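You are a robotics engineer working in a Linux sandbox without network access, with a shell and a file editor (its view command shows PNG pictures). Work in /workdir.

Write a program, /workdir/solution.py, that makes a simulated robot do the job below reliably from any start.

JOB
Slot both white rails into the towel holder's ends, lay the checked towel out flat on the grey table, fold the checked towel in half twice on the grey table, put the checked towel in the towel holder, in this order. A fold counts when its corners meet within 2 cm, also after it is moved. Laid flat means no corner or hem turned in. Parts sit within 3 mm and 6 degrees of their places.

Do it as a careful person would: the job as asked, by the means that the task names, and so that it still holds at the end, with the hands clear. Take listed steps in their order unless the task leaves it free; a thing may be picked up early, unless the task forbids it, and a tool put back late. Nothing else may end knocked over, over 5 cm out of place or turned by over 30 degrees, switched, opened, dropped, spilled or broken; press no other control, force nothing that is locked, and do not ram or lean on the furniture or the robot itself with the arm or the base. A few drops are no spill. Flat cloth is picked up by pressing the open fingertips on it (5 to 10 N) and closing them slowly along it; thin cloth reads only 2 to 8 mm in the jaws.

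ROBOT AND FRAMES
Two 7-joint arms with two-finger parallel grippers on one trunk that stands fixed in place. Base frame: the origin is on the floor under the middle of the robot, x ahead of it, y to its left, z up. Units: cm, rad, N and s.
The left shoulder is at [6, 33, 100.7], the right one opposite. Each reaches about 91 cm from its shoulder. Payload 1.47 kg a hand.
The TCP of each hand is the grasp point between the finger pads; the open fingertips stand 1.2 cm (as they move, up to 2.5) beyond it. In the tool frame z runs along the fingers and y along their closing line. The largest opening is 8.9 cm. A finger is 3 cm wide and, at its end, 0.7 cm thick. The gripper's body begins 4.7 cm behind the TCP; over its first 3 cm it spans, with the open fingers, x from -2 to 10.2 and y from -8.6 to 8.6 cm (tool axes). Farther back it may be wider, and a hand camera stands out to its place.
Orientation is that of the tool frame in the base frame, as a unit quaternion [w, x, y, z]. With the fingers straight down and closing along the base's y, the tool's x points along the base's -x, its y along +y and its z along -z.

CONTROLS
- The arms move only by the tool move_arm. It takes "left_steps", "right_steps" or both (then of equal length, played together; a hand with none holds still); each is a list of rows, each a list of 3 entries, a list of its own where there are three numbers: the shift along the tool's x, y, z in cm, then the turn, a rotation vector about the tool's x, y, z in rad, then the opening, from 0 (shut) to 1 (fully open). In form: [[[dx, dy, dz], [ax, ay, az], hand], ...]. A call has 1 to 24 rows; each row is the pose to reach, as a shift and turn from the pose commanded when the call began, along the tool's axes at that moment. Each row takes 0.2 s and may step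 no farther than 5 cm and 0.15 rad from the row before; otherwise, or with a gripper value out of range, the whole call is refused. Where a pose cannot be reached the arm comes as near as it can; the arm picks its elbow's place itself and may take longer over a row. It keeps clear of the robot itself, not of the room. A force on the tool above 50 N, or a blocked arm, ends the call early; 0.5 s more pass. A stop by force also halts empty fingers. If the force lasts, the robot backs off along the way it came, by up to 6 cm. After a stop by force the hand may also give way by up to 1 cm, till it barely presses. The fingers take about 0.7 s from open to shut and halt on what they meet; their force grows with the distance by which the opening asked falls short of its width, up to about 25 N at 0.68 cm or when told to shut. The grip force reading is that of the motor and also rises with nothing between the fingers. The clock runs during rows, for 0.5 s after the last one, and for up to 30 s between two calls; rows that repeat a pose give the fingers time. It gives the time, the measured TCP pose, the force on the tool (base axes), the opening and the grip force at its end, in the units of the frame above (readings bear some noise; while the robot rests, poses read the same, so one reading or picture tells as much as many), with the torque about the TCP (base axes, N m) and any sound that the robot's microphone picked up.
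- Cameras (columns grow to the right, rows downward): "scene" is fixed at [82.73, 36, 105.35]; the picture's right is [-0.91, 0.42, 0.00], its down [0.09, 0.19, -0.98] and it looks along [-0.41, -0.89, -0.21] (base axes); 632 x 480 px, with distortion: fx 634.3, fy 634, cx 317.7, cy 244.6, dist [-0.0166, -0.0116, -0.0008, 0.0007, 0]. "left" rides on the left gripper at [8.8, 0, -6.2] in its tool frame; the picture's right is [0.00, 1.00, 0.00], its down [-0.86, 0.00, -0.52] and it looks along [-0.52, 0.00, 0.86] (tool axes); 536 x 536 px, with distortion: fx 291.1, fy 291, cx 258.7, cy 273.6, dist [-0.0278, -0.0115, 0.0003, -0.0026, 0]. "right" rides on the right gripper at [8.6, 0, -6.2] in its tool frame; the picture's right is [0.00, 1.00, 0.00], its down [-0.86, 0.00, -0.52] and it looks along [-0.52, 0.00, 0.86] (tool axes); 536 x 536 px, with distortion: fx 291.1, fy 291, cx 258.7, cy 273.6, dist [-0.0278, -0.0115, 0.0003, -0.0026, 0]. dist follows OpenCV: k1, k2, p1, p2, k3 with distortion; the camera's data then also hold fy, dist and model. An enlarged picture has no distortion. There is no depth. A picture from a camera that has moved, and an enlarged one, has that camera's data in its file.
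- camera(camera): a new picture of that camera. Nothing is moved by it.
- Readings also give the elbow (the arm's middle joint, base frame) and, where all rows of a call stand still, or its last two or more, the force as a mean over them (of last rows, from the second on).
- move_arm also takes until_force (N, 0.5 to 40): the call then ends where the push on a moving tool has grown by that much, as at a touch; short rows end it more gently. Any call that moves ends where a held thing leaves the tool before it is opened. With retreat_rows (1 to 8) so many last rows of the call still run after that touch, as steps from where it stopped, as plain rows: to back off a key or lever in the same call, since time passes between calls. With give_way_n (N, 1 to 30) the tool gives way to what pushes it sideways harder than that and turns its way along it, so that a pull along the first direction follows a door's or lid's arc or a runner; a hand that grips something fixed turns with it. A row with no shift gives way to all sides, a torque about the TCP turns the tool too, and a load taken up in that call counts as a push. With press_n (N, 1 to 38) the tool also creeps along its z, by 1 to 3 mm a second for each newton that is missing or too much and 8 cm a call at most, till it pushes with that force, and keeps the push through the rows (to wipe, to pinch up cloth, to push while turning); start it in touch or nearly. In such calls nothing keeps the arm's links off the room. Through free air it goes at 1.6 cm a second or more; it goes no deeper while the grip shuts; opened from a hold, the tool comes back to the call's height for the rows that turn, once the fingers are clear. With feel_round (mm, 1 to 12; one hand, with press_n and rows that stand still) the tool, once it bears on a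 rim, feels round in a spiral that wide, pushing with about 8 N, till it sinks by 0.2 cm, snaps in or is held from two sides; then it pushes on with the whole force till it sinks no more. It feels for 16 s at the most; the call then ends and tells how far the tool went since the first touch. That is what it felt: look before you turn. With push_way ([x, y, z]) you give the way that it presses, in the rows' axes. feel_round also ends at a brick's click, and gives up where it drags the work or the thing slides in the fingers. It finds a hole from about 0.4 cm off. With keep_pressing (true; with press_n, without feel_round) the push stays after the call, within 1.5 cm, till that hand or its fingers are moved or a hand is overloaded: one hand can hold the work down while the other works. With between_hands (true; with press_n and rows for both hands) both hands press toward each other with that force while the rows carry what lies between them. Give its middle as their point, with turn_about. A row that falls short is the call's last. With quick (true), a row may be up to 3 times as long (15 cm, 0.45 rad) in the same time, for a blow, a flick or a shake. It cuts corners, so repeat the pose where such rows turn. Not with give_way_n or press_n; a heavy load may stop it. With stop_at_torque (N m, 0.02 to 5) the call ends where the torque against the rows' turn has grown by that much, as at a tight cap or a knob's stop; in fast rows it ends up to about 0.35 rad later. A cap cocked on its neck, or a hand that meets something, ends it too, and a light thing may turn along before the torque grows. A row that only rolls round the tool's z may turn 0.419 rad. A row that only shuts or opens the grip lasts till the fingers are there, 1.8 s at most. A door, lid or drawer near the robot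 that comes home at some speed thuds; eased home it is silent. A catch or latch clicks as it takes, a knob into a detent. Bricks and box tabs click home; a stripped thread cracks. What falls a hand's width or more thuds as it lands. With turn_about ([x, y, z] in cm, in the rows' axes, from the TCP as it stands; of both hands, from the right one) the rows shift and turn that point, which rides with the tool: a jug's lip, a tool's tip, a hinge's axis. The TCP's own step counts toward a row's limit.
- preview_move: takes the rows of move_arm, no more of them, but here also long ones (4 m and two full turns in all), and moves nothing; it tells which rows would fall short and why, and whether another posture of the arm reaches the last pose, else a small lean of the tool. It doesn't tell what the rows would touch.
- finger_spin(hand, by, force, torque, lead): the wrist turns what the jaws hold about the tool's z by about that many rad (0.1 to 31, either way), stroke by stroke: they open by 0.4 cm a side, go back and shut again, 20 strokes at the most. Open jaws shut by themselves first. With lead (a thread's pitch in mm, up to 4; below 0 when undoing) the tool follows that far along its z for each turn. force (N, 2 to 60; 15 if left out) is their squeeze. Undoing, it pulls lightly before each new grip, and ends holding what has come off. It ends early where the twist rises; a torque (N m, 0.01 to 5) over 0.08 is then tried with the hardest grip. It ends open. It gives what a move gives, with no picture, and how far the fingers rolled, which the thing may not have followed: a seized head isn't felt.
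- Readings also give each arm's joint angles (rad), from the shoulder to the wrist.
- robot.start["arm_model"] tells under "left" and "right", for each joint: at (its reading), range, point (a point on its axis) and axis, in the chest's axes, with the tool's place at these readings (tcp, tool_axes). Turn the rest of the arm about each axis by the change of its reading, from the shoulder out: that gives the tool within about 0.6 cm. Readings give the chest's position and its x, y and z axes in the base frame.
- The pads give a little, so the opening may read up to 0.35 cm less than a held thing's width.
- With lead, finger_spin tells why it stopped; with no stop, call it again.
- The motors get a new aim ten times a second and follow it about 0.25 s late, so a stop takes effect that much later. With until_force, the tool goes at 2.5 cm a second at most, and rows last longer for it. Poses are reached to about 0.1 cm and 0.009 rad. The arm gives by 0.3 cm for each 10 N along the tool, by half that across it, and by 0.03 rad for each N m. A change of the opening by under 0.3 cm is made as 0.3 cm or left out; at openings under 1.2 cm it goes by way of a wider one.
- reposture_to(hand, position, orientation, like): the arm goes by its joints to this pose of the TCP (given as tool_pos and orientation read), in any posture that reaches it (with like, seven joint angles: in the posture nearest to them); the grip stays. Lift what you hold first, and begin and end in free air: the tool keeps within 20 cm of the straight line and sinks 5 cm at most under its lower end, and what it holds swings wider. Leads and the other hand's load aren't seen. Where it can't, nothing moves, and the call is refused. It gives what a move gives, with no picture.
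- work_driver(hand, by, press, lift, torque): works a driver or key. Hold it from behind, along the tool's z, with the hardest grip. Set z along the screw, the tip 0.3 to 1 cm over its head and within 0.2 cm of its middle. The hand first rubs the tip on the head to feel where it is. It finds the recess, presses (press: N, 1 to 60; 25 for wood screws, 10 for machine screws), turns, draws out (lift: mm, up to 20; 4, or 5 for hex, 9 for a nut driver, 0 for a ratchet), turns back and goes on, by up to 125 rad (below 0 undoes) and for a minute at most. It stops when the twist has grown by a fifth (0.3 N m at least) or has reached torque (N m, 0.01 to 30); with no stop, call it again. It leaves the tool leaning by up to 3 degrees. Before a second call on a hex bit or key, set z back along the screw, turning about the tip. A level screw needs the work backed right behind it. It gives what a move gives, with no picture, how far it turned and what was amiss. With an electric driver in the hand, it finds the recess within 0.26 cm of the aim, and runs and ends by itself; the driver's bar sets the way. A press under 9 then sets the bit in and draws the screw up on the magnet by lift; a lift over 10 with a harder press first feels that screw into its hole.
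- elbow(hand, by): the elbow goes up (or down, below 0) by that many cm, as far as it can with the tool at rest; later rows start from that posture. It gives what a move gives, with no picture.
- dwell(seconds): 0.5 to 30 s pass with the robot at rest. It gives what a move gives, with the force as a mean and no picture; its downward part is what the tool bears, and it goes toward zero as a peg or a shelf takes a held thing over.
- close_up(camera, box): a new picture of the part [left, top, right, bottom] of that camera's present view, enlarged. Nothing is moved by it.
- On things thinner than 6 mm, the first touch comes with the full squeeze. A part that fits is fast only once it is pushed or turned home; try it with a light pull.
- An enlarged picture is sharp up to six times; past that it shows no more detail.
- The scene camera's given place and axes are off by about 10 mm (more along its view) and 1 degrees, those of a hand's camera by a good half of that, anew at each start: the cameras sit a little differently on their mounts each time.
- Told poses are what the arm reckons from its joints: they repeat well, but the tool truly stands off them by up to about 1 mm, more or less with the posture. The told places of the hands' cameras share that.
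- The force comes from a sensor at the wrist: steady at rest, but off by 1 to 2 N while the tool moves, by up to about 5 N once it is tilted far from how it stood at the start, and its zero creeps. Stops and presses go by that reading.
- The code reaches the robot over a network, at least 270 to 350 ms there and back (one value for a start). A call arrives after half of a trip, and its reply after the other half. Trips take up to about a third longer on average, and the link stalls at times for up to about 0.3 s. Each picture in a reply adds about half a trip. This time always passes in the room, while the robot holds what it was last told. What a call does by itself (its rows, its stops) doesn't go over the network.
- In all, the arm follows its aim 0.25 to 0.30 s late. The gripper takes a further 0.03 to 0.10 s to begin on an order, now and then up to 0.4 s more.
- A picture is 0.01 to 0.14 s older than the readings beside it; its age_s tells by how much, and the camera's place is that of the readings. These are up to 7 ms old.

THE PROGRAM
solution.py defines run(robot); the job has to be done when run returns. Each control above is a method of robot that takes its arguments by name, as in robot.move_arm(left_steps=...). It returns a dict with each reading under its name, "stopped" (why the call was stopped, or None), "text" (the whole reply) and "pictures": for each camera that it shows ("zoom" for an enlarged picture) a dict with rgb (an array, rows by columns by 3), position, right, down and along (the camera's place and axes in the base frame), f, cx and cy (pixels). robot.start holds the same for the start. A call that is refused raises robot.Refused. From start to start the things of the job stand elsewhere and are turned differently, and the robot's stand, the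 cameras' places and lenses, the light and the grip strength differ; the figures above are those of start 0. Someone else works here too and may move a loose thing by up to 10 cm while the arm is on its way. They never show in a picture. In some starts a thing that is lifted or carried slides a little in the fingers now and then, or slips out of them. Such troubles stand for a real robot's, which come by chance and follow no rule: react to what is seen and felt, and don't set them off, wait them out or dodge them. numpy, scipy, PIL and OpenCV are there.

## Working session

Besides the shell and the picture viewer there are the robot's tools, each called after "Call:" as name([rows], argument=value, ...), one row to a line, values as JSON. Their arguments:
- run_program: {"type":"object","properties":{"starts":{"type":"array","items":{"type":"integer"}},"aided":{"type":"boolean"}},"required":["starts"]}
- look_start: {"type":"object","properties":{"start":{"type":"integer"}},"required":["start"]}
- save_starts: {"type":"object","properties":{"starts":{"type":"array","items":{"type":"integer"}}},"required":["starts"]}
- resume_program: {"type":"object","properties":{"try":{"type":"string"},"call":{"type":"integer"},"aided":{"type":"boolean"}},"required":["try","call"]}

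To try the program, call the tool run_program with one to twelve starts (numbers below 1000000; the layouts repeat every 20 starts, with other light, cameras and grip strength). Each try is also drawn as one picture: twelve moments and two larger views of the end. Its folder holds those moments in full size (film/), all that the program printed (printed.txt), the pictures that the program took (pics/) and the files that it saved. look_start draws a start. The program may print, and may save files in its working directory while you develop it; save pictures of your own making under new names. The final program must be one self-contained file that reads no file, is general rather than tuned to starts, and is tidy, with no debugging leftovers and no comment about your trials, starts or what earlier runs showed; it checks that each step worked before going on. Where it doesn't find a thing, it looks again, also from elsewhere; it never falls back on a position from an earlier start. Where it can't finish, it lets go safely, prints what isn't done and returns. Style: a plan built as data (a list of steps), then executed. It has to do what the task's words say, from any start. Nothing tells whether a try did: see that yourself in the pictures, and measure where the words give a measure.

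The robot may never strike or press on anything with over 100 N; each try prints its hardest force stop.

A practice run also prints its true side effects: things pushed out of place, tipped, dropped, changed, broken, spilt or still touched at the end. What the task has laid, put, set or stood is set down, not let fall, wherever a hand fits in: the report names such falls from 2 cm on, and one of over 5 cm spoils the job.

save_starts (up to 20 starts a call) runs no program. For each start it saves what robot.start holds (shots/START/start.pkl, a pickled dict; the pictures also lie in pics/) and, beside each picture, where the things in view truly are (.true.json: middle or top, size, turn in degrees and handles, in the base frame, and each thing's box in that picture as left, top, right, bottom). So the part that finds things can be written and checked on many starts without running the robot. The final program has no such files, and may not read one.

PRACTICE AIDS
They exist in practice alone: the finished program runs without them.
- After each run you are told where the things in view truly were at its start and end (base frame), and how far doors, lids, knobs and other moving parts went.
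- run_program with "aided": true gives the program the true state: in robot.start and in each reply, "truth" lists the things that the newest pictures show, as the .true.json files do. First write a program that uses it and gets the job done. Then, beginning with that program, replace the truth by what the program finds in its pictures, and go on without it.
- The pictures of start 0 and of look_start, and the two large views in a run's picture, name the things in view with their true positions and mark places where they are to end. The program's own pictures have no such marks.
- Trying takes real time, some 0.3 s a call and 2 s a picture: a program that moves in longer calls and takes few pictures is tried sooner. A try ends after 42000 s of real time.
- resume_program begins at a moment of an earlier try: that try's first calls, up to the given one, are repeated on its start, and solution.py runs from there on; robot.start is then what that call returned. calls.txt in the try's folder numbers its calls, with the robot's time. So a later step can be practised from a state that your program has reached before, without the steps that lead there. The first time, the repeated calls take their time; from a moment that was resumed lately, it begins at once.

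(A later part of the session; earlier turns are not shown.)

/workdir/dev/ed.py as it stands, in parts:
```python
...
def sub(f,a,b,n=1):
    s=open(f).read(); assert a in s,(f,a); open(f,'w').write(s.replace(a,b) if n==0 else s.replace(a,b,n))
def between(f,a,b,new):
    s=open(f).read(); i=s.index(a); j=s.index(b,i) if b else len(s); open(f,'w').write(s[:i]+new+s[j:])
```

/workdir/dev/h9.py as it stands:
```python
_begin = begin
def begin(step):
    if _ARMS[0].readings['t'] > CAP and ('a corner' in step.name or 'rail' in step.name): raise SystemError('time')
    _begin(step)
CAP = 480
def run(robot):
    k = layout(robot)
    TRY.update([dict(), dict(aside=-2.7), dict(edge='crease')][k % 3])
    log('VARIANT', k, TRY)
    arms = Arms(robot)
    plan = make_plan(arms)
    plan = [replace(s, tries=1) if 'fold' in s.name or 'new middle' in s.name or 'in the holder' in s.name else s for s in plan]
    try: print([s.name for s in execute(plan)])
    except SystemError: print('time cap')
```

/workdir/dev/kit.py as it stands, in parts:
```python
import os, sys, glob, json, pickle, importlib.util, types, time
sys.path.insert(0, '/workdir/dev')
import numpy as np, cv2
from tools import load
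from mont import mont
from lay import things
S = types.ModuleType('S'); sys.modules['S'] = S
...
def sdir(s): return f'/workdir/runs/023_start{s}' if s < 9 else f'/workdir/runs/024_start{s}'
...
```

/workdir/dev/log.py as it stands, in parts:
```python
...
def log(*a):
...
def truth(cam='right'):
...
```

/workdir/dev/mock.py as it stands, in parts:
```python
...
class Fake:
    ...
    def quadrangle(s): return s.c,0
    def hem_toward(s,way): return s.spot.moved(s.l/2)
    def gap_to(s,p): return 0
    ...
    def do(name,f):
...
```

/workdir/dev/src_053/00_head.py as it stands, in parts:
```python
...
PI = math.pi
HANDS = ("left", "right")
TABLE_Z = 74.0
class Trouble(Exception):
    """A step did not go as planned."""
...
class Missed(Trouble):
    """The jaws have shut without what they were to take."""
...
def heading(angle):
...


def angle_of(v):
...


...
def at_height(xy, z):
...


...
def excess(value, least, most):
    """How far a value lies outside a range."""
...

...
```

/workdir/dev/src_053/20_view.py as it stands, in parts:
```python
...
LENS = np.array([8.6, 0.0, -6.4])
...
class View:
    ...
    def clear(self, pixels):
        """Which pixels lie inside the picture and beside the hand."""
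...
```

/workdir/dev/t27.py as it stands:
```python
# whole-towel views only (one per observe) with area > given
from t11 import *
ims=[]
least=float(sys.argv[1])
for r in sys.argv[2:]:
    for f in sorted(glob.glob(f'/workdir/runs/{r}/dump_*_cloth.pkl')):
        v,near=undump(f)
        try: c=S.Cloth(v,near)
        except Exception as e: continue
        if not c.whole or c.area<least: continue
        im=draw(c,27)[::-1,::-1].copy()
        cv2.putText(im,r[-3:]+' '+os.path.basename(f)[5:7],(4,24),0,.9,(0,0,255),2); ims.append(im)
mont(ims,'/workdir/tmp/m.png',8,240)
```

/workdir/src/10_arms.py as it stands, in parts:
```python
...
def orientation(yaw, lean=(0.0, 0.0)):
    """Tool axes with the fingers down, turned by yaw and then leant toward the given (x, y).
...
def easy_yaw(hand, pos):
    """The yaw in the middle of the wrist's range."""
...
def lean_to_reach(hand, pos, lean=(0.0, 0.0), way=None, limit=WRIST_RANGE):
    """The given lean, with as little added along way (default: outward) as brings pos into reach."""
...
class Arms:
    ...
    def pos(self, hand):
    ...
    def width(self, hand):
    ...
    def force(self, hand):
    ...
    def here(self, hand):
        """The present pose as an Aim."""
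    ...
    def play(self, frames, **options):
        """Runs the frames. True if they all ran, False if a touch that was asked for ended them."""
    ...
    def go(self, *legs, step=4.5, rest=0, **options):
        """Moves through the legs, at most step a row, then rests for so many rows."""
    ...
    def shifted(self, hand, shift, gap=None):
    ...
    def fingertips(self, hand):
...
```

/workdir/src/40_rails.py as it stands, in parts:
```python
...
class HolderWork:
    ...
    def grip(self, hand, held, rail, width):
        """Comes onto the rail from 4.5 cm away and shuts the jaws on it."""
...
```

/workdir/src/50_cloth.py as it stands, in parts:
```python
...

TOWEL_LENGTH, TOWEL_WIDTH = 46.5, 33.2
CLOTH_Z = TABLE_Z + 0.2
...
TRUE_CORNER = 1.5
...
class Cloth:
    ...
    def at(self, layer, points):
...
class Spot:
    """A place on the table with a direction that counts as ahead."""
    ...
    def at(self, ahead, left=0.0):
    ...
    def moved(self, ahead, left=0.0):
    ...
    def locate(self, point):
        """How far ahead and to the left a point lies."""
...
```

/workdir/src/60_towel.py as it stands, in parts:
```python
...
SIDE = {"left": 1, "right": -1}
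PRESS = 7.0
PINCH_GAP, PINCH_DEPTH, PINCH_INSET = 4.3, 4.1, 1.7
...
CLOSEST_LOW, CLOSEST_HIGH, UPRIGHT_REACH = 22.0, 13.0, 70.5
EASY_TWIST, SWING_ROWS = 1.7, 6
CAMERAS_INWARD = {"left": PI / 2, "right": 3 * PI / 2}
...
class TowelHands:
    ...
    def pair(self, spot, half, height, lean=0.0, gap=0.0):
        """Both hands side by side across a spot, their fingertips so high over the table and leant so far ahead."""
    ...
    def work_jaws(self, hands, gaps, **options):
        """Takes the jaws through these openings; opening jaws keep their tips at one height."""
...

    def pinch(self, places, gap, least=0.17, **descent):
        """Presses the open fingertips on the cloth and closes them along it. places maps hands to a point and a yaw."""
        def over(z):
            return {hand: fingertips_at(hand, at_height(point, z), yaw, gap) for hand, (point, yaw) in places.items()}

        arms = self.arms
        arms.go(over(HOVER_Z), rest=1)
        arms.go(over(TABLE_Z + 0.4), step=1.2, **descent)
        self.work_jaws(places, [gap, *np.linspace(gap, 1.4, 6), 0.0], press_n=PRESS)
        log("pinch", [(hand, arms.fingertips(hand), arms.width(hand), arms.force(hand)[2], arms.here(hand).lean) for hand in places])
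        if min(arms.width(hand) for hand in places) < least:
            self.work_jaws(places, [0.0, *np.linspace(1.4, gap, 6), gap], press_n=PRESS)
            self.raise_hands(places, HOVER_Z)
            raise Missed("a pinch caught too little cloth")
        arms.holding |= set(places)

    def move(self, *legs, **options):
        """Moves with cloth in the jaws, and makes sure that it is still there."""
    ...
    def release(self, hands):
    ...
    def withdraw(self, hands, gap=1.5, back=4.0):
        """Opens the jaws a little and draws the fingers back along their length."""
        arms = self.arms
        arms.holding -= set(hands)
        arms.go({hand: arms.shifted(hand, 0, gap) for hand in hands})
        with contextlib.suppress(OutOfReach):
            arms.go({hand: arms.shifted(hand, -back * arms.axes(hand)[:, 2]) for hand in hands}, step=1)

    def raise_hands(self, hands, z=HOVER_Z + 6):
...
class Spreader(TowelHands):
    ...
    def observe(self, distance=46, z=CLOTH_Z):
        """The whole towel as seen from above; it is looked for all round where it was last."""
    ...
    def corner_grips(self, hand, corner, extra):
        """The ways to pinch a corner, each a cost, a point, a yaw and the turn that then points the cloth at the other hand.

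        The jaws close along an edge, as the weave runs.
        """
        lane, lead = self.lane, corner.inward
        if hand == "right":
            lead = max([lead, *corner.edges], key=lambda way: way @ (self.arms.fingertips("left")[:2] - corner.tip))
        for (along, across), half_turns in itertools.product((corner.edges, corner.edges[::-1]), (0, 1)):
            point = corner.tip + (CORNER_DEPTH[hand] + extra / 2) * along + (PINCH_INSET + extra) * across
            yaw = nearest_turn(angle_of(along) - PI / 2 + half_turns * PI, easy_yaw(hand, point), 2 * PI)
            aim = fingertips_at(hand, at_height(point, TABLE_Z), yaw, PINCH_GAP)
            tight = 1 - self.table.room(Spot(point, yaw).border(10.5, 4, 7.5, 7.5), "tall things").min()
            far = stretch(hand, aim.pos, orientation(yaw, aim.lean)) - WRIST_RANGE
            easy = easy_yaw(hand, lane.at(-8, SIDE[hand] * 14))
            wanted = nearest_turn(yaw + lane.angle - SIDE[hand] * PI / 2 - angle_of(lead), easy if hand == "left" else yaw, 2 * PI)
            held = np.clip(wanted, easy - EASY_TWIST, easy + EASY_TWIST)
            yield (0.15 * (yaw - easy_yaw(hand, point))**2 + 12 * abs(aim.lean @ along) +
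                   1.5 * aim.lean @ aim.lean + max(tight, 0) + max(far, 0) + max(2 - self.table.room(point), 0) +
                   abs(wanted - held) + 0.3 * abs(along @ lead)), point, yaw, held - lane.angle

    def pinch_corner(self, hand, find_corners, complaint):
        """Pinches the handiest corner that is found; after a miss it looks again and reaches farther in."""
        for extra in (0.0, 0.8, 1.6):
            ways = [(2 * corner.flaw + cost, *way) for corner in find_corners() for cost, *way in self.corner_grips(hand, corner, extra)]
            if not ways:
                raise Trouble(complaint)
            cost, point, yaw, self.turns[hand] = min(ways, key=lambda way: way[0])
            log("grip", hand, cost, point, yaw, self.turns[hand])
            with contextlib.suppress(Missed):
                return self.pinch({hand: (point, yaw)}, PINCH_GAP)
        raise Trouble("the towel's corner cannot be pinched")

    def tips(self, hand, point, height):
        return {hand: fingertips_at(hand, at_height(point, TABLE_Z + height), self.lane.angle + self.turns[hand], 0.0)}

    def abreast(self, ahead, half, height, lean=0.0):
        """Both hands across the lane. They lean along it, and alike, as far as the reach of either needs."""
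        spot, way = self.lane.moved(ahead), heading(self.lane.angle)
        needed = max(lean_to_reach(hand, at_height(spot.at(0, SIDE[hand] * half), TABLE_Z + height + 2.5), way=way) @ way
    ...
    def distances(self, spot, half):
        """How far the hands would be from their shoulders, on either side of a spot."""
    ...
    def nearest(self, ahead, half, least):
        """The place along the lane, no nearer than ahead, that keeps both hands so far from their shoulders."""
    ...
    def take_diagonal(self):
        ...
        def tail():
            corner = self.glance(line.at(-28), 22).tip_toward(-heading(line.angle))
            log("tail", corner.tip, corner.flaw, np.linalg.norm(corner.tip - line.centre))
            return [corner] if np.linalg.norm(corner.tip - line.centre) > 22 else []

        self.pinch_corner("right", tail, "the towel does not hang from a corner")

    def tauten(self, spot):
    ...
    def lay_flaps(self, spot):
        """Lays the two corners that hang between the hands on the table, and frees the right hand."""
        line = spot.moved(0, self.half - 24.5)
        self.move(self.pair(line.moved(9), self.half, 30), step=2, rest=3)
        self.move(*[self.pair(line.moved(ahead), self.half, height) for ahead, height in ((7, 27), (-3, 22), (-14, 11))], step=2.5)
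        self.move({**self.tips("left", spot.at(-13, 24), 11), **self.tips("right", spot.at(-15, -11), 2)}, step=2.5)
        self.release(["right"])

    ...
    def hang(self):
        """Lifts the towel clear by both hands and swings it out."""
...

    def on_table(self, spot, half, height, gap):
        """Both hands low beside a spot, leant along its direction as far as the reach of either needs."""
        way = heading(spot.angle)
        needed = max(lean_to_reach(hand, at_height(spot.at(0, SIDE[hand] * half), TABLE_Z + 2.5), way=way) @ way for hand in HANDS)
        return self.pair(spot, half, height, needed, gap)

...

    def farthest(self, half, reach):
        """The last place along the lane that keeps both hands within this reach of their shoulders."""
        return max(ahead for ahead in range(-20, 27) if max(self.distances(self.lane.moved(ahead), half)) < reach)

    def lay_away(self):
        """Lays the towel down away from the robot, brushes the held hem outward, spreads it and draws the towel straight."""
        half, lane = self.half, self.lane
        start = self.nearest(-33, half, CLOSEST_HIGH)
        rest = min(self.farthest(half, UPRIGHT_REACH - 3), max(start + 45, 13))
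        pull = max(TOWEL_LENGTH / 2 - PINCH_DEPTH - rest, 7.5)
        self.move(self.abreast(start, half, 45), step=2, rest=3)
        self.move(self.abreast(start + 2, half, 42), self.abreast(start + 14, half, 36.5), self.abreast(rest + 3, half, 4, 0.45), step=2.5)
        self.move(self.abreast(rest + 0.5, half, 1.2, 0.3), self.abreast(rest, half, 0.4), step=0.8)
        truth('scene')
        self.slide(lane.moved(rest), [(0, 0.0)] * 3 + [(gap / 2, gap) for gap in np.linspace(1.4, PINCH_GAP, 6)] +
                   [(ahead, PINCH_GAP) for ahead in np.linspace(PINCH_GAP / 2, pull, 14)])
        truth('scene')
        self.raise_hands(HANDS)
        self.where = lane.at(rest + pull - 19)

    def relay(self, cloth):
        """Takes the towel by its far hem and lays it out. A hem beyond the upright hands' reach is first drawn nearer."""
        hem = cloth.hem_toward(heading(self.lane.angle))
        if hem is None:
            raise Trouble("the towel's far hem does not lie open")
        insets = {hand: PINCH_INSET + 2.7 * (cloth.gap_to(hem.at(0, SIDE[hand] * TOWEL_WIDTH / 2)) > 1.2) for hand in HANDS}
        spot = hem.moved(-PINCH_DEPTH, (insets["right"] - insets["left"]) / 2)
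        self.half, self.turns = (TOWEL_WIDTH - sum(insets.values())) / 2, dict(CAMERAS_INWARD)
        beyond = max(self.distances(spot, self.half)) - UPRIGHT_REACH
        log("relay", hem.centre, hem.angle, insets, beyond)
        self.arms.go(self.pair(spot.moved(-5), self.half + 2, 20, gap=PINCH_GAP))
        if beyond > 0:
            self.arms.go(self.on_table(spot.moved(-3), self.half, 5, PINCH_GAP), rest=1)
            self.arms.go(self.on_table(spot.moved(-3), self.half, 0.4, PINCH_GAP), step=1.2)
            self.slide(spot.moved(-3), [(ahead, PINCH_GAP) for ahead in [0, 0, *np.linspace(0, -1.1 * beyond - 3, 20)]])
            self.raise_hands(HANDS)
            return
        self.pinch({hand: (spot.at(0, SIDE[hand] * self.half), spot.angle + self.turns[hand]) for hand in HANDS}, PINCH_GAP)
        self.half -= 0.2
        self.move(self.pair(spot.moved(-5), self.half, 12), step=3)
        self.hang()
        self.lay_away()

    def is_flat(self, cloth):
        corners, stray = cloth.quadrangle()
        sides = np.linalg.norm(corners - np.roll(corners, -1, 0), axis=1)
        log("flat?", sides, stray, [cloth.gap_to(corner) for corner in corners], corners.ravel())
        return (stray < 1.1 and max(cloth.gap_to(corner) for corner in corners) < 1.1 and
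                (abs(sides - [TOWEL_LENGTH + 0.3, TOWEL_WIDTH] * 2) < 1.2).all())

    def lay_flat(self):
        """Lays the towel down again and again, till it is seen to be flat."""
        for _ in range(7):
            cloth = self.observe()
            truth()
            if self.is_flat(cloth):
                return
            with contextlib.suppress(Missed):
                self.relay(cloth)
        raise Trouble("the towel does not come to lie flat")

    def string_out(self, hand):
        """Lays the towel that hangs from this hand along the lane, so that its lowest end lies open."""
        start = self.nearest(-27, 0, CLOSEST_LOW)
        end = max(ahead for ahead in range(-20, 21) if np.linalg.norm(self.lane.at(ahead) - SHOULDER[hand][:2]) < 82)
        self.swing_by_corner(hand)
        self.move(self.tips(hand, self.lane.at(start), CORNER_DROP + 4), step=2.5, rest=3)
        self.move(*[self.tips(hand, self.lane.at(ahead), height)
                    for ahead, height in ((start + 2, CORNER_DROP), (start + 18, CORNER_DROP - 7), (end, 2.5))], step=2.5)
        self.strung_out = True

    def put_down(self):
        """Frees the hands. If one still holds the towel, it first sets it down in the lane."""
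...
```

View /workdir/tmp/m.png

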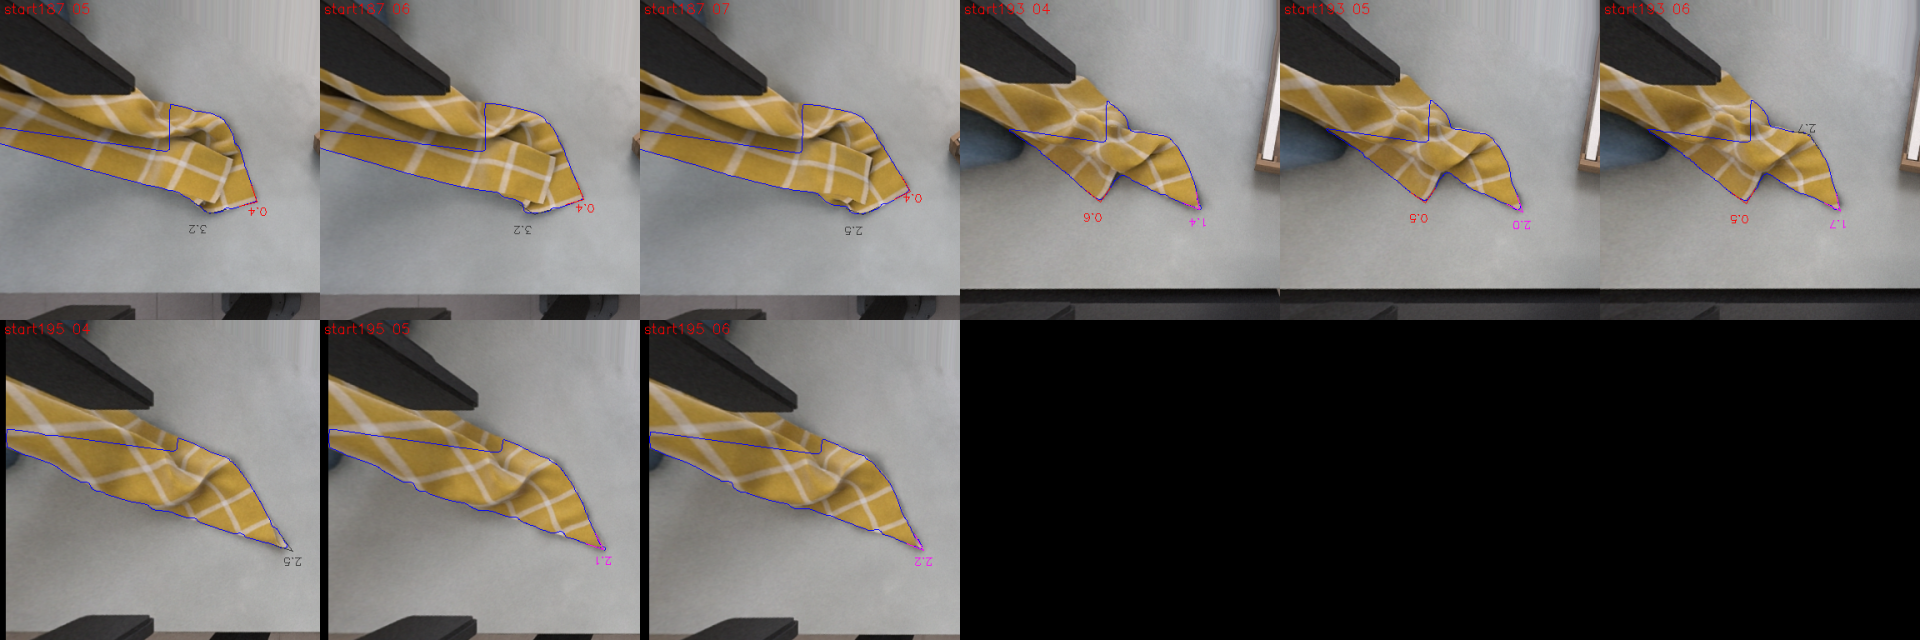

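```bash
cd /workdir; grep -n -B8 -A3 "meet the robot" runs/057_start193/log.txt | cut -c1-200 | head -40; grep -n -B6 -A3 "meet the other" runs/057_start186/log.txt | cut -c1-200; cat dev/mock.py | head -70
```

```text
66-grip right 1.11 [ 27.08 -34.21] 4.16 4.59
67-pinch [['right', array([ 27.27, -34.22,  74.19]), 0.23, 15.3, array([0.01, 0.  ])]]
68-STEP take it by a hem 320.6
69-  moved 325.1 [['left', array([ 44.84, -14.16, 106.04]), 0.23], ['right', array([ 43.24, -36.62, 105.56]), 0.23]]
70-  moved 332.9 [['left', array([ 45.8 ,   0.56, 105.95]), 0.23], ['right', array([ 42.15, -51.3 , 106.  ]), 0.23]]
71-taut 51.99 [-0.1 -1.2  0.5] [-0.2  1.  -0.1]
72-  moved 335.4 [['left', array([ 54.83,   0.44, 103.98]), 0.23], ['right', array([ 51.28, -50.52, 104.  ]), 0.23]]
73-  moved 339.1 [['left', array([31.98,  2.12, 84.93]), 0.23], ['right', array([ 28.24, -48.89,  85.06]), 0.23]]
74:TROUBLE OutOfReach("right hand out of reach, approached as far as the arm can: row 6 (row 6: the arm would meet the robot's body; short by 2.3 cm and 0.0 rad)")
75-  moved 353.5 [['left', array([ 39.83, -16.17,  76.53]), 0.23]]
76-STEP take the towel by a corner 356.4
77-cloth [ 33.94 -23.95] 548.06 [0.3, 0.5, 1.9, 2.6]
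--
86-grip right 5.51 [ 30.65 -32.1 ] 3.46 4.15
87-pinch [['right', array([ 30.68, -32.22,  74.16]), 0.19, 9.2, array([ 0., -0.])]]
88-STEP take it by a hem 419.4
89-  moved 423.6 [['left', array([ 44.79, -14.09, 105.97]), 0.23], ['right', array([ 43.15, -36.57, 105.67]), 0.19]]
90-  moved 431.4 [['left', array([ 45.79,   0.5 , 106.09]), 0.23], ['right', array([ 42.23, -51.26, 106.02]), 0.19]]
91-taut 51.88 [-0.4 -2.4  0.4] [-0.1  2.2 -0.2]
92-  moved 433.9 [['left', array([ 54.85,   0.28, 103.95]), 0.23], ['right', array([ 51.23, -50.5 , 104.06]), 0.15]]
93-  moved 438.4 [['left', array([31.86,  1.97, 84.93]), 0.23], ['right', array([ 28.45, -48.83,  84.92]), 0.15]]
94:TROUBLE OutOfReach("right hand out of reach, approached as far as the arm can: row 6 (row 6: the arm would meet the robot's body; short by 1.9 cm and 0.0 rad)")
95-  moved 450.5 [['left', array([ 39.74, -16.09,  76.46]), 0.23]]
96-STEP take the towel by a corner 453.6
97-cloth [ 31.04 -24.93] 609.8 [0.3, 0.8, 1.1, 2.3]
--
106-grip right 7.24 [ 33.5  -29.03] 3.56 4.17
107-pinch [['right', array([ 33.63, -28.99,  74.25]), 0.46, 9.1, array([0., 0.])]]
108-STEP take it by a hem 521.3
109-  moved 524.7 [['left', array([ 44.84, -14.11, 105.95]), 0.23], ['right', array([ 43.16, -36.69, 105.72]), 0.42]]
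110-  moved 532.3 [['left', array([ 45.65,  -1.12, 105.99]), 0.23], ['right', array([ 42.26, -49.73, 106.06]), 0.42]]
111-taut 48.72 [-0.3 -3.5  0.9] [-0.1  3.3 -0.1]
112-  moved 534.8 [['left', array([ 54.66,  -2.74, 103.97]), 0.23], ['right', array([ 51.3 , -50.55, 104.04]), 0.42]]
113-  moved 538.5 [['left', array([31.56, -1.2 , 85.1 ]), 0.23], ['right', array([ 28.29, -48.77,  84.87]), 0.42]]
114:TROUBLE OutOfReach("right hand out of reach, approached as far as the arm can: row 6 (row 6: the arm would meet the robot's body; short by 1.9 cm and 0.0 rad)")
115-  moved 549.9 [['left', array([ 39.76, -16.29,  76.48]), 0.23]]
97-  moved 413.3 [['left', array([ 57.54,  17.06, 103.99]), 0.24], ['right', array([ 50.51, -33.33, 104.  ]), 0.2]]
98-  moved 416.9 [['left', array([34.91, 20.37, 85.09]), 0.24], ['right', array([ 27.78, -30.13,  85.05]), 0.2]]
99-  moved 420.2 [['left', array([35.44, 17.74, 85.03]), 0.24], ['right', array([ 28.62, -16.73,  76.01]), 0.2]]
100-   TRUTH [[-10.9, -16.6, 1.7], [7.5, -13.0, 0.5], [-3.0, 23.0, 9.4], [6.5, 6.6, 0.2]] [37.93 -3.25] 0.36 86.4 pairs [29.  38.5 18.8 21.  41.  19.7]
101-flaps [[array([-2.1, 11.2]), 0.32], [array([ 1.6, -8.4]), 0.44], [array([-13.1, -18.1]), 1.53], [array([-19.7, -11.5]), 2.33]]
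102-grip right 0.94 [40.43  5.31] 3.91 3.14
103:TROUBLE OutOfReach('right hand out of reach, approached as far as the arm can: row 5 (row 5: the arm would meet the other arm; short by 0.6 cm and 0.0 rad)')
104-  moved 445.4 [['left', array([44.49,  2.46, 76.56]), 0.24]]
105-STEP take the towel by a corner 448.2
106-cloth [35.58 -6.71] 504.8 [0.4, 0.5, 1.4, 1.9]
"""Kinematics-only dry run of the towel steps: python3 mock.py RUN..."""
from kit import *
from scipy.spatial.transform import Rotation as R
from dataclasses import replace
import math
S.truth=lambda *a:None; S.keep=lambda *a:None
V='-v' in sys.argv
if not V: S.log=lambda *a:None
class Robot:
    class Refused(Exception): pass
    def __init__(s):
        s.p={'left':np.array([28.,38,108]),'right':np.array([21.,-66,108])}; s.a={h:S.orientation(math.pi) for h in s.p}; s.w={h:8.89 for h in s.p}; s.t=0; s.span=50; s.notes=[]
        s.start=s.reply()
    def reply(s,stopped=None):
        r=dict(t=s.t,stopped=stopped,text='')
        for h in s.p:
            x,y,z,w=R.from_matrix(s.a[h]).as_quat(); aim=S.Aim.of(s.p[h],s.a[h])
            roll=S.nearest_turn(aim.yaw-S.easy_yaw(h,s.p[h]),0,2*math.pi)*(1 if h=='left' else -1)
            r.update({h+'_tool_pos':s.p[h].tolist(),h+'_orientation':[w,x,y,z],h+'_gripper_width':max(s.w[h],.5),h+'_wrist_force':[0,0,0],h+'_joint angles':[0]*6+[roll]})
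        return r
    def move_arm(s,quick=False,**k):
        p0={h:s.p[h].copy() for h in s.p}; a0=dict(s.a); n=max(len(k.get(h+'_steps',[])) for h in s.p); assert n<=24
        for i in range(n):
            for h in s.p:
                if h+'_steps' not in k: continue
                d,r,g=k[h+'_steps'][i]; p=p0[h]+a0[h]@d; a=a0[h]@R.from_rotvec(r).as_matrix(); m=3 if quick else 1
                assert np.linalg.norm(p-s.p[h])<=5*m and R.from_matrix(a.T@s.a[h]).magnitude()<=.15*m,('row',i,h,p-s.p[h],R.from_matrix(a.T@s.a[h]).magnitude())
                s.p[h],s.a[h],s.w[h]=p,a,g*8.89
                if S.stretch(h,p,a)>64.9: s.notes.append(f'{h} stretched {p.round()}')
                tw=abs(S.nearest_turn(S.Aim.of(p,a).yaw-S.easy_yaw(h,p),0,2*math.pi))
                if tw>2.5: s.notes.append(f'{h} twist {tw:.1f}')
            s.t+=.2
            if 'until_force' in k and 'left_steps' in k and np.linalg.norm(s.p['left']-s.p['right'])>s.span: return s.reply('force')
        s.t+=.9
        return s.reply()
    def dwell(s,seconds): s.t+=seconds; return s.reply()
    def preview_move(s,**k): return {'every row is in reach':1}
    def reposture_to(s,**k): return s.reply()
class Fake:
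    def __init__(s,spot,l,w): s.spot=spot; s.c=S.rectangle(spot.centre,spot.angle,l,w); s.centre=spot.centre; s.l=l
    def quadrangle(s): return s.c,0
    def hem_toward(s,way): return s.spot.moved(s.l/2)
    def gap_to(s,p): return 0
def un(o):
    if isinstance(o,list): return [un(b) for b in o]
    if isinstance(o,dict) and '_class' in o:
        x=object.__new__(getattr(S,o['_class'])); x.__dict__.update({k:un(v) for k,v in o.items() if k!='_class'}); return x
    return o
def corner(p,a): return S.Corner(p,np.array([S.heading(a-math.pi/4),S.heading(a+math.pi/4)]),.3)
for run in [a for a in sys.argv[1:] if a[0]!='-']:
    st=pickle.load(open(sorted(glob.glob(f'/workdir/runs/{run}/state_*'))[-1],'rb'))
    if st[2]['table'] is None: continue
    rb=Robot(); arms=S.Arms(rb); eye=S.Eye(arms); work=S.HolderWork(arms,eye); sp=S.Spreader(arms,eye); fo=S.Folder(arms,sp,work)
    work.holder=sp.holder=un(st[1]['holder']); sp.table=un(st[2]['table']); sp.lane=lane=next(sp.table.spots(*S.LANE))
    print(run,'lane',lane.centre,round(math.degrees(lane.angle)),'edge',sp.table.edge)
    def do(name,f):
        t=rb.t; f()
        if rb.notes or V: print('  ',name,round(rb.t-t),sorted(set(rb.notes))[:3]); rb.notes.clear()
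    do('corner',lambda:sp.pinch_corner('left',lambda:[corner(lane.at(5,8),-2.5)],''))
    sp.glance=lambda p,h:types.SimpleNamespace(tip_toward=lambda w:corner(p-[0,3],1.2),corners=lambda:[corner(p+[-2,5],3.1)])
    do('diagonal',sp.take_diagonal)
    old=sp.lay_flaps
    def lf(s): old(s); rb.span=26
    sp.lay_flaps=lf
    do('hem',sp.take_hem); do('back',sp.lay_back)
    do('relay far',lambda:sp.relay(Fake(lane.moved(8),46.5,33.2)))
    do('relay',lambda:sp.relay(Fake(lane.moved(sp.farthest(12.5,73)-29),46.5,33.2))); print('   lies at',np.round(lane.locate(sp.where),1),end='')
    sp.cloth=Fake(S.Spot(sp.where,lane.angle),46.5,33.2); arms.go(S.PARKED)
    do('pinch1',fo.pinch_single); do('fold1',lambda:fo.fold(S.FIRST_FOLD)); print('  L1',fo.landing.centre,round(math.degrees(fo.landing.angle)),end='')
    sp.cloth=Fake(S.Spot(fo.landing.centre,fo.landing.angle+math.pi/2),33.2,23.2); arms.go(S.PARKED)
```

```bash
cd /workdir/dev; ls ../runs/057_start188 | grep cloth; python3 t27.py 0 057_start188 2>&1 | tail -3; sed -n '/TROUBLE Slipped/,$p' ../runs/057_start188/log.txt | cut -c1-200
```

```text
dump_03_cloth.pkl
dump_04_cloth.pkl
dump_05_cloth.pkl
dump_06_cloth.pkl
dump_07_cloth.pkl
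dump_08_cloth.pkl
dump_09_cloth.pkl
dump_10_cloth.pkl
dump_11_cloth.pkl
TROUBLE Slipped('stopped in row 3 (right hand): the held thing left the tool; the commanded pose is now the measured one')
  moved 319.8 [['left', array([62.34, 19.07, 76.55]), 0.23]]
STEP take the towel by a corner 323.6
cloth [52.82  8.69] 994.97 [0.7, 0.7, 1.0, 2.7]
grip left 1.61 [42.19 24.04] 3.01 2.39
pinch [['left', array([42.34, 23.89, 74.24]), 0.85, 6.9, array([ 0.01, -0.  ])]]
STEP take the opposite corner 349.7
  moved 356.0 [['left', array([ 49.66,  -4.82, 131.35]), 0.4]]
  moved 366.4 [['left', array([ 43.32,  -6.89, 130.63]), 0.4]]
  moved 371.6 [['left', array([ 67.88,  23.36, 101.99]), 0.4]]
   TRUTH [[-8.4, -10.2, 0.1], [4.2, 3.4, 0.1], [5.9, 5.9, 21.9], [-1.5, 0.8, 0.7]] [65.45 16.85] 0.15 103.5 pairs [12.9 22.  18.5 23.  30.6  6.3]
tail [56.86  6.84] 0.89 20.04
TROUBLE Trouble('the towel does not hang from a corner')
  moved 388.3 [['left', array([ 49.3 ,  -4.82, 131.93]), 0.4]]
  moved 398.1 [['left', array([ 34.63,  10.03, 129.99]), 0.4]]
  moved 406.9 [['left', array([80.59,  0.29, 77.13]), 0.4]]
STEP take the towel by a corner 410.9
cloth [70.5   3.81] 377.12 [1.1, 1.5, 2.6, 2.8]
grip left 1.0 [57.05  4.81] 3.37 1.98
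pinch [['left', array([57.3 ,  4.77, 74.5 ]), 0.79, 7.2, array([ 0.01, -0.  ])]]
STEP take the opposite corner 435.6
  moved 441.0 [['left', array([ 49.57,  -4.76, 131.33]), 0.59]]
  moved 451.3 [['left', array([ 43.35,  -6.86, 130.59]), 0.59]]
  moved 456.4 [['left', array([ 67.79,  23.34, 101.98]), 0.59]]
   TRUTH [[1.9, 6.4, 23.2], [0.2, 2.6, 16.7], [-5.1, -6.2, 0.2], [2.8, -2.8, 9.6]] [66.15 17.75] 0.09 104.4 pairs [16.4 19.4  7.7 12.7 27.1  9.2]
tail [60.67 11.34] 1.76 14.19
TROUBLE Trouble('the towel does not hang from a corner')
  moved 473.4 [['left', array([ 49.34,  -4.95, 131.67]), 0.59]]
  moved 483.1 [['left', array([ 34.55,   9.96, 129.96]), 0.59]]
  moved 491.1 [['left', array([80.61,  0.18, 77.34]), 0.59]]
```

View /workdir/tmp/m.png

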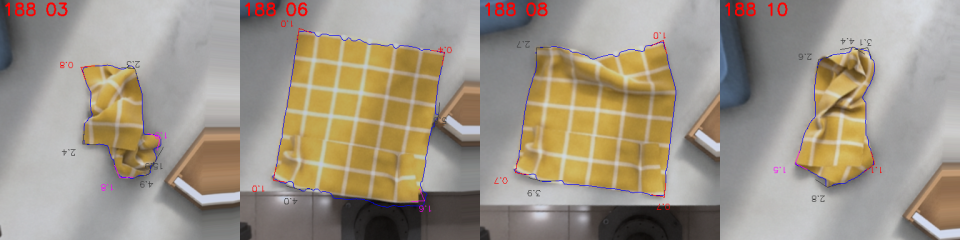

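```bash
cd /workdir/dev; cat ed.py; cat > /tmp/p1.py <<'E'
from ed import *
f='60_towel.py'
between(f,'    def on_table(self','    def farthest(self','''    def drag(self, spot, distance):
        """Presses the closed fingertips of both hands on the cloth beside a spot, and draws it so far ahead."""
        def over(ahead, height):
            place, way = spot.moved(ahead), heading(spot.angle)
            needed = max(lean_to_reach(hand, at_height(place.at(0, SIDE[hand] * DRAG_HALF), TABLE_Z + 2.5), way=way) @ way for hand in HANDS)
            return self.pair(place, DRAG_HALF, height, needed)

        self.turns = dict(CAMERAS_INWARD)
        self.arms.go(self.pair(spot.moved(-5), DRAG_HALF + 2, 20), over(0, 3), rest=1)
        self.arms.go(over(0, 0.4), step=1.2)
        self.arms.play([{hand: (aim.pos, orientation(aim.yaw, aim.lean), 0.0) for hand, aim in over(ahead, 0.1).items()}
                        for ahead in [0, 0, *np.linspace(0, distance, min(8 + round(abs(distance)), 22))]], press_n=PRESS)
        log("dragged", [(hand, self.arms.fingertips(hand), self.arms.force(hand), self.arms.here(hand).lean) for hand in HANDS])
        self.raise_hands(HANDS)
        self.where = self.where + distance * heading(spot.angle)

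''')
between(f,'    def lay_away(self','    def is_flat(self','''    def lay_away(self):
        """Lays the towel down away from the robot, and undoes the pinches by opening the jaws while they press."""
        half, lane = self.half, self.lane
        start = self.nearest(-33, half, CLOSEST_HIGH)
        end = min(self.farthest(half, UPRIGHT_REACH - 2), max(start + 47, 15))
        self.move(self.abreast(start, half, 45), step=2, rest=3)
        self.move(self.abreast(start + 2, half, 42), self.abreast(start + 14, half, 36.5), self.abreast(end - 2, half, 3, 0.45), step=2.5)
        self.move(self.abreast(end, half, 0.5, 0.45), self.abreast(end, half, 0.4), step=0.8)
        truth('scene')
        self.arms.holding.clear()
        self.work_jaws(HANDS, [0.0] * 3 + [*np.linspace(1.4, PINCH_GAP + 0.5, 7), PINCH_GAP + 0.5], press_n=PRESS)
        self.raise_hands(HANDS)
        self.where = lane.at(end - 19)

    def relay(self, cloth):
        """Takes the towel by its far hem and lays it out. A hem beyond the upright hands' reach is only drawn nearer."""
        hem = cloth.hem_toward(heading(self.lane.angle))
        if hem is None:
            raise Trouble("the towel's far hem does not lie open")
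        insets = {hand: PINCH_INSET + 2.7 * (cloth.gap_to(hem.at(0, SIDE[hand] * TOWEL_WIDTH / 2)) > 1.2) for hand in HANDS}
        spot = hem.moved(-PINCH_DEPTH, (insets["right"] - insets["left"]) / 2)
        self.half, self.turns = (TOWEL_WIDTH - sum(insets.values())) / 2, dict(CAMERAS_INWARD)
        beyond = max(self.distances(spot, self.half)) - UPRIGHT_REACH
        log("relay", hem.centre, hem.angle, insets, beyond)
        if beyond > 0:
            self.drag(hem.moved(-15), -1.1 * beyond - 3)
            raise Missed("the hem was out of reach")
        self.arms.go(self.pair(spot.moved(-5), self.half + 2, 20, gap=PINCH_GAP))
        self.pinch({hand: (spot.at(0, SIDE[hand] * self.half), spot.angle + self.turns[hand]) for hand in HANDS}, PINCH_GAP)
        self.half -= 0.2
        self.move(self.pair(spot.moved(-5), self.half, 12), step=3)
        self.hang()
        self.lay_away()

    def smooth(self, cloth):
        """Draws the towel straight, and to the middle of the lane, by the very edge of its far hem."""
        right, left = sorted(sorted(cloth.quadrangle()[0], key=lambda corner: self.lane.locate(corner)[0])[2:],
                             key=lambda corner: self.lane.locate(corner)[1])
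        hem = Spot((left + right) / 2, angle_of(left - right) - PI / 2)
        right, left = (cloth.outline[np.argsort(np.linalg.norm(cloth.outline - hem.at(0, side * DRAG_HALF), axis=1))[:20]].mean(0)
                       for side in (-1, 1))
        hem = Spot((left + right) / 2, angle_of(left - right) - PI / 2)
        log("smooth", hem.centre, hem.angle, np.linalg.norm(left - right))
        if math.cos(hem.angle - self.lane.angle) > 0.9:
            self.drag(hem.moved(-0.8), np.clip(TOWEL_LENGTH / 2 - self.lane.locate(hem.centre)[0], 4, 16))

''')
between(f,'    def lay_flat(self','    def string_out(self','''    def lay_flat(self):
        """Lays the towel down and smooths it, again and again, till it is seen to be flat."""
        smoothings = 0
        for _ in range(12):
            cloth = self.observe()
            truth()
            if self.is_flat(cloth):
                return
            try:
                if smoothings:
                    smoothings -= 1
                    self.smooth(cloth)
                else:
                    self.relay(cloth)
                    smoothings = 2
            except (Missed, Slipped):
                self.put_down()
        raise Trouble("the towel does not come to lie flat")

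''')
sub(f,"(abs(sides - [TOWEL_LENGTH + 0.3, TOWEL_WIDTH] * 2) < 1.2).all())","(abs(sides - [TOWEL_LENGTH, TOWEL_WIDTH] * 2) < 1.0).all())")
sub('50_cloth.py',"TOWEL_LENGTH, TOWEL_WIDTH = 46.5, 33.2","TOWEL_LENGTH, TOWEL_WIDTH = 47.2, 33.2")
sub(f,"EASY_TWIST, SWING_ROWS = 1.7, 6","EASY_TWIST, SWING_ROWS, DRAG_HALF = 1.7, 6, 14.0\nONE_LAYER, ONE_FOLD, MANY_LAYERS = 0.09, 0.17, 0.65")
sub(f,"def pinch(self, places, gap, least=0.17, **descent):","def pinch(self, places, gap, least=ONE_FOLD, most=math.inf, **descent):")
sub(f,"if min(arms.width(hand) for hand in places) < least:","if any(excess(arms.width(hand), least, most) for hand in places):")
sub(f,'raise Missed("a pinch caught too little cloth")','raise Missed("a pinch caught too little cloth or too much")')
between(f,'    def pinch_corner(self','    def tips(self','''    def pinch_corner(self, hand, find_corners, complaint):
        """Pinches the handiest corner that is found. After a miss it looks again, tries another way and asks less of the grip."""
        tried = []
        for extra, least, most in ((0.0, ONE_FOLD, MANY_LAYERS), (0.0, ONE_LAYER, MANY_LAYERS), (1.2, ONE_LAYER, math.inf)):
            ways = [(2 * corner.flaw + cost + sum(4 * math.cos(yaw - old_yaw)**2 + 1 for old, old_yaw in tried if math.dist(old, point) < 7),
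                     point, yaw, turn)
                    for corner in find_corners() for cost, point, yaw, turn in self.corner_grips(hand, corner, extra)]
            if not ways:
                raise Trouble(complaint)
            cost, point, yaw, self.turns[hand] = min(ways, key=lambda way: way[0])
            log("grip", hand, cost, point, yaw, self.turns[hand])
            with contextlib.suppress(Missed, OutOfReach):
                return self.pinch({hand: (point, yaw)}, PINCH_GAP, least, most)
            self.raise_hands([hand])
            tried.append((point, yaw))
        raise Trouble("the towel's corner cannot be pinched")

''')
sub(f,'''        lane, lead = self.lane, corner.inward
''','''        lane, lead, other = self.lane, corner.inward, self.arms.here(HANDS[hand == "left"])
''')
sub(f,'''            easy = easy_yaw(hand, lane.at(-8''','''            crowded = 12 - math.dist(point - LENS[0] * heading(yaw), other.pos[:2] - LENS[0] * heading(other.yaw))
            easy = easy_yaw(hand, lane.at(-8''')
sub(f,"max(tight, 0) + max(far, 0) +","max(tight, 0) + max(far, 0) + max(crowded, 0) / 3 +")
sub(f,'''        self.move({**self.tips("left", spot.at(-13, 24), 11), **self.tips("right", spot.at(-15, -11), 2)}, step=2.5)
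''','''        with contextlib.suppress(OutOfReach):
            self.move({**self.tips("left", spot.at(-13, 24), 11), **self.tips("right", spot.at(-15, -11), 2)}, step=2.5)
''')
sub(f,'''            return [corner] if np.linalg.norm(corner.tip - line.centre) > 22 else []

        self.pinch_corner("right", tail, "the towel does not hang from a corner")
''','''            return [corner] if corner.flaw < TRUE_CORNER or math.dist(corner.tip, line.centre) > 22 else []

        self.pinch_corner("right", tail, "the towel does not hang from a corner")
        if math.dist(self.arms.fingertips("right")[:2], line.centre) < 18:
            self.release(["left"])
            raise Trouble("the left hand had no true corner")
''')
E
PYTHONPATH=. python3 /tmp/p1.py; cd ..; bash dev/build.sh dev/which.py dev/h9.py; python3 dev/undef.py; sed -n 70,90p dev/mock.py
```

```text
import os
os.chdir('/workdir')
def sub(f,a,b,n=1):
    s=open(f).read(); assert a in s,(f,a); open(f,'w').write(s.replace(a,b) if n==0 else s.replace(a,b,n))
def between(f,a,b,new):
    s=open(f).read(); i=s.index(a); j=s.index(b,i) if b else len(s); open(f,'w').write(s[:i]+new+s[j:])
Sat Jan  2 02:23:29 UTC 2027
undefined set()
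unused {'peek', 'restore'}
unknown attrs set()
    sp.cloth=Fake(S.Spot(fo.landing.centre,fo.landing.angle+math.pi/2),33.2,23.2); arms.go(S.PARKED)
    do('pinch2',fo.pinch_double); do('fold2',lambda:fo.fold(S.SECOND_FOLD)); print('  L2',fo.landing.centre,round(math.degrees(fo.landing.angle)))
    sp.cloth=Fake(S.Spot(fo.landing.centre,fo.landing.angle+math.pi/2),23.2,16.6); arms.go(S.PARKED)
    do('scoop',fo.take_packet); do('stow',fo.stow); arms.holding={'left'}; do('put',sp.put_down); do('park',lambda:S.park(arms))Traceback (most recent call last):
  File "/tmp/p1.py", line 3, in <module>
    between(f,'    def on_table(self','    def farthest(self','''    def drag(self, spot, distance):
    ~~~~~~~^^^^^^^^^^^^^^^^^^^^^^^^^^^^^^^^^^^^^^^^^^^^^^^^^^^^^^^^^^^^^^^^^^^^^^^^^^^^^^^^^^^^^^^^^
            """Presses the closed fingertips of both hands on the cloth beside a spot, and draws it so far ahead."""
            ^^^^^^^^^^^^^^^^^^^^^^^^^^^^^^^^^^^^^^^^^^^^^^^^^^^^^^^^^^^^^^^^^^^^^^^^^^^^^^^^^^^^^^^^^^^^^^^^^^^^^^^^
    ...<13 lines>...
    
    
    ''')
    ^^^^
  File "/workdir/dev/ed.py", line 6, in between
    s=open(f).read(); i=s.index(a); j=s.index(b,i) if b else len(s); open(f,'w').write(s[:i]+new+s[j:])
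      ~~~~^^^
FileNotFoundError: [Errno 2] No such file or directory: '60_towel.py'
```

```bash
cd /workdir/dev; sed -i "s#^f='60_towel.py'#f='src/60_towel.py'#; s#sub('50_cloth.py'#sub('src/50_cloth.py'#" /tmp/p1.py; cat >> /tmp/p1.py <<'E'
sub(f,'''            self.release(["left"])
            raise Trouble("the left hand had no true corner")''','''            self.release(["left"])
            self.move({"right": self.arms.shifted("right", np.array([0, 0, 18]))}, step=3)
            raise Trouble("the left hand had no true corner")''')
sub('dev/mock.py',"    do('relay far',lambda:sp.relay(Fake(lane.moved(8),46.5,33.2)))\n","    do('drag',lambda:sp.drag(lane.moved(15),-8))\n")
sub('dev/mock.py',"print('   lies at'","do('smooth',lambda:sp.drag(S.Spot(sp.where,lane.angle).moved(22),max(4,-lane.locate(sp.where)[0]))); print('   lies at'")
E
PYTHONPATH=. python3 /tmp/p1.py; cd ..; bash dev/build.sh dev/which.py dev/h9.py; python3 dev/undef.py; cd dev; python3 mock.py $(cd ../runs; ls -d 057_*)
```

```text
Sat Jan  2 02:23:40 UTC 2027
undefined set()
unused {'peek', 'restore'}
unknown attrs set()
057_start180 lane [ 58.   -11.11] 0 edge 29.0
   lies at [0. 0.]  L1 [ 51.   -13.11] 28  L2 [ 56.   -10.11] 0
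057_start182 lane [ 55.   -11.74] -12 edge 24.0
   lies at [0. 0.]  L1 [49.   -7.74] 56  L2 [ 55.   -11.74] -4
057_start183 lane [ 46.   -10.02] 0 edge 19.0
   lies at [3. 0.]  L1 [ 48.   -10.02] 12  L2 [ 56.   -10.02] 0
057_start185 lane [ 58.   -10.37] -8 edge 29.0
   lies at [0. 0.]  L1 [52.   -5.37] 60  L2 [56.   -7.37] 0
057_start186 lane [51.   -8.66] -8 edge 19.0
   lies at [0. 0.]  L1 [60.   -2.66] 20  L2 [57.   -8.66] 0
057_start187 lane [ 58.   -11.02] 0 edge 34.0
   lies at [0. 0.]  L1 [55.   -6.02] 24  L2 [56.   -3.02] -8
057_start188 lane [61.    4.39] -12 edge 34.0
   lies at [ 0. -0.]  L1 [53.   12.39] 20  L2 [59.    7.39] -12
057_start190 lane [ 54.  -17.2] 0 edge 24.0
   lies at [0. 0.]  L1 [ 52.  -12.2] 36  L2 [56.  -9.2] 0
057_start192 lane [56.    1.47] 0 edge 29.0
   lies at [0. 0.]  L1 [50.    3.47] 28  L2 [59.    2.47] -4
057_start193 lane [ 44.   -25.39] -4 edge 19.0
   lies at [0. 0.]  L1 [ 44.   -22.39] 0   fold2 20 ['left twist 2.5']
  L2 [ 58.   -24.39] 4
057_start195 lane [ 54.   -10.62] 0 edge 24.0
   lies at [0. 0.]  L1 [ 51.   -11.62] 36  L2 [56.   -4.62] -8
057_start199 lane [54.   -0.43] -4 edge 24.0
   lies at [0. 0.]  L1 [54.   -4.43] 52  L2 [56.   -3.43] -8
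```

```bash
cd /workdir; tail -22 runs/053_start153/log.txt | cut -c1-260; grep -h "^landing\|^crease" runs/053_*/log.txt | cut -c1-100 | head -60
```

```text
  end -1 1.0 0.63734967 0.4260252 0.91 [-0.01  0.02  0.  ] -0.12
inspect 0.75 [ 46.96 -60.51  74.  ] [1, -1] []
STEP find room on the table 214.6
spot [ 44.   -25.51] -4.0 57.98 [-0.5, 1.5] [77. 59.]
STEP hang the towel by a corner 224.0
cloth [ 47.34 -25.46] 289.84 [0.8, 1.7, 1.7, 2.0]
pinch [['left', array([ 56.53, -19.59,  74.24]), 0.32, 7.6, array([ 0.03, -0.06])]]
TROUBLE OutOfReach('left hand out of reach, approached as far as the arm can: row 18 (row 18: the arm would meet the other arm; short by 1.0 cm and 0.017 rad)')
STEP hang the towel by a corner 259.9
TROUBLE OutOfReach('left hand out of reach, approached as far as the arm can: row 1 (row 1: the arm would meet the other arm; short by 4.4 cm and 0.052 rad)')
STEP hang the towel by a corner 268.3
TROUBLE OutOfReach('left hand out of reach, approached as far as the arm can: row 1 (row 1: the arm would meet the other arm; short by 4.4 cm and 0.052 rad)')
STEP hang the towel by a corner 277.2
TROUBLE OutOfReach('left hand out of reach, approached as far as the arm can: row 1 (row 1: the arm would meet the other arm; short by 4.4 cm and 0.052 rad)')
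STEP hang the towel by a corner 285.0
TROUBLE OutOfReach('left hand out of reach, approached as far as the arm can: row 1 (row 1: the arm would meet the other arm; short by 4.3 cm and 0.052 rad)')
STEP hang the towel by a corner 294.1
TROUBLE OutOfReach('left hand out of reach, approached as far as the arm can: row 1 (row 1: the arm would meet the other arm; short by 4.4 cm and 0.052 rad)')
STEP hang the towel by a corner 303.1
TROUBLE OutOfReach('left hand out of reach, approached as far as the arm can: row 1 (row 1: the arm would meet the other arm; short by 4.4 cm and 0.052 rad)')
STEP hang the towel by a corner 312.6
TROUBLE OutOfReach('left hand out of reach, approached as far as the arm can: row 1 (row 1: the arm would meet the other arm; short by 4.2 cm and 0.052 rad)')
crease [ 48.82 -17.69] -0.16 skew 12.9 0.0
landing [ 49.   -16.41] 28.0
crease [ 48.44 -16.98] -62.79 skew 4.62 0.0
landing [ 50.   -16.41] 4.0
crease [ 53.02 -11.94] -8.68 skew 21.67 30.0
landing [49.   -7.72] 56.0
crease [48.63 -8.3 ] -34.03 skew -7.25 0.0
landing [ 49.   -10.72] -4.0
crease [51.72 -3.87] 7.63 skew -7.12 -30.0
landing [49.  -8.9] 44.0
crease [48.24 -9.43] -46.56 skew 13.8 0.0
landing [51.  -0.9] -8.0
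crease [59.15 -8.3 ] -12.95 skew -21.86 0.0
landing [45.   -5.94] 4.0
crease [44.14 -5.94] -85.54 skew -0.85 0.0
landing [49.   -8.94] -8.0
crease [60.17  3.79] -10.06 skew 10.69 0.0
landing [52.  11.5] 12.0
crease [51.21 11.35] -78.15 skew 3.48 0.0
landing [54.   8.5] -8.0
crease [54.08 -6.98] -4.58 skew -19.52 -30.0
landing [ 51.   -11.82] 32.0
crease [ 50.28 -12.42] -57.85 skew 3.13 0.0
landing [49.   -5.82] -12.0
```

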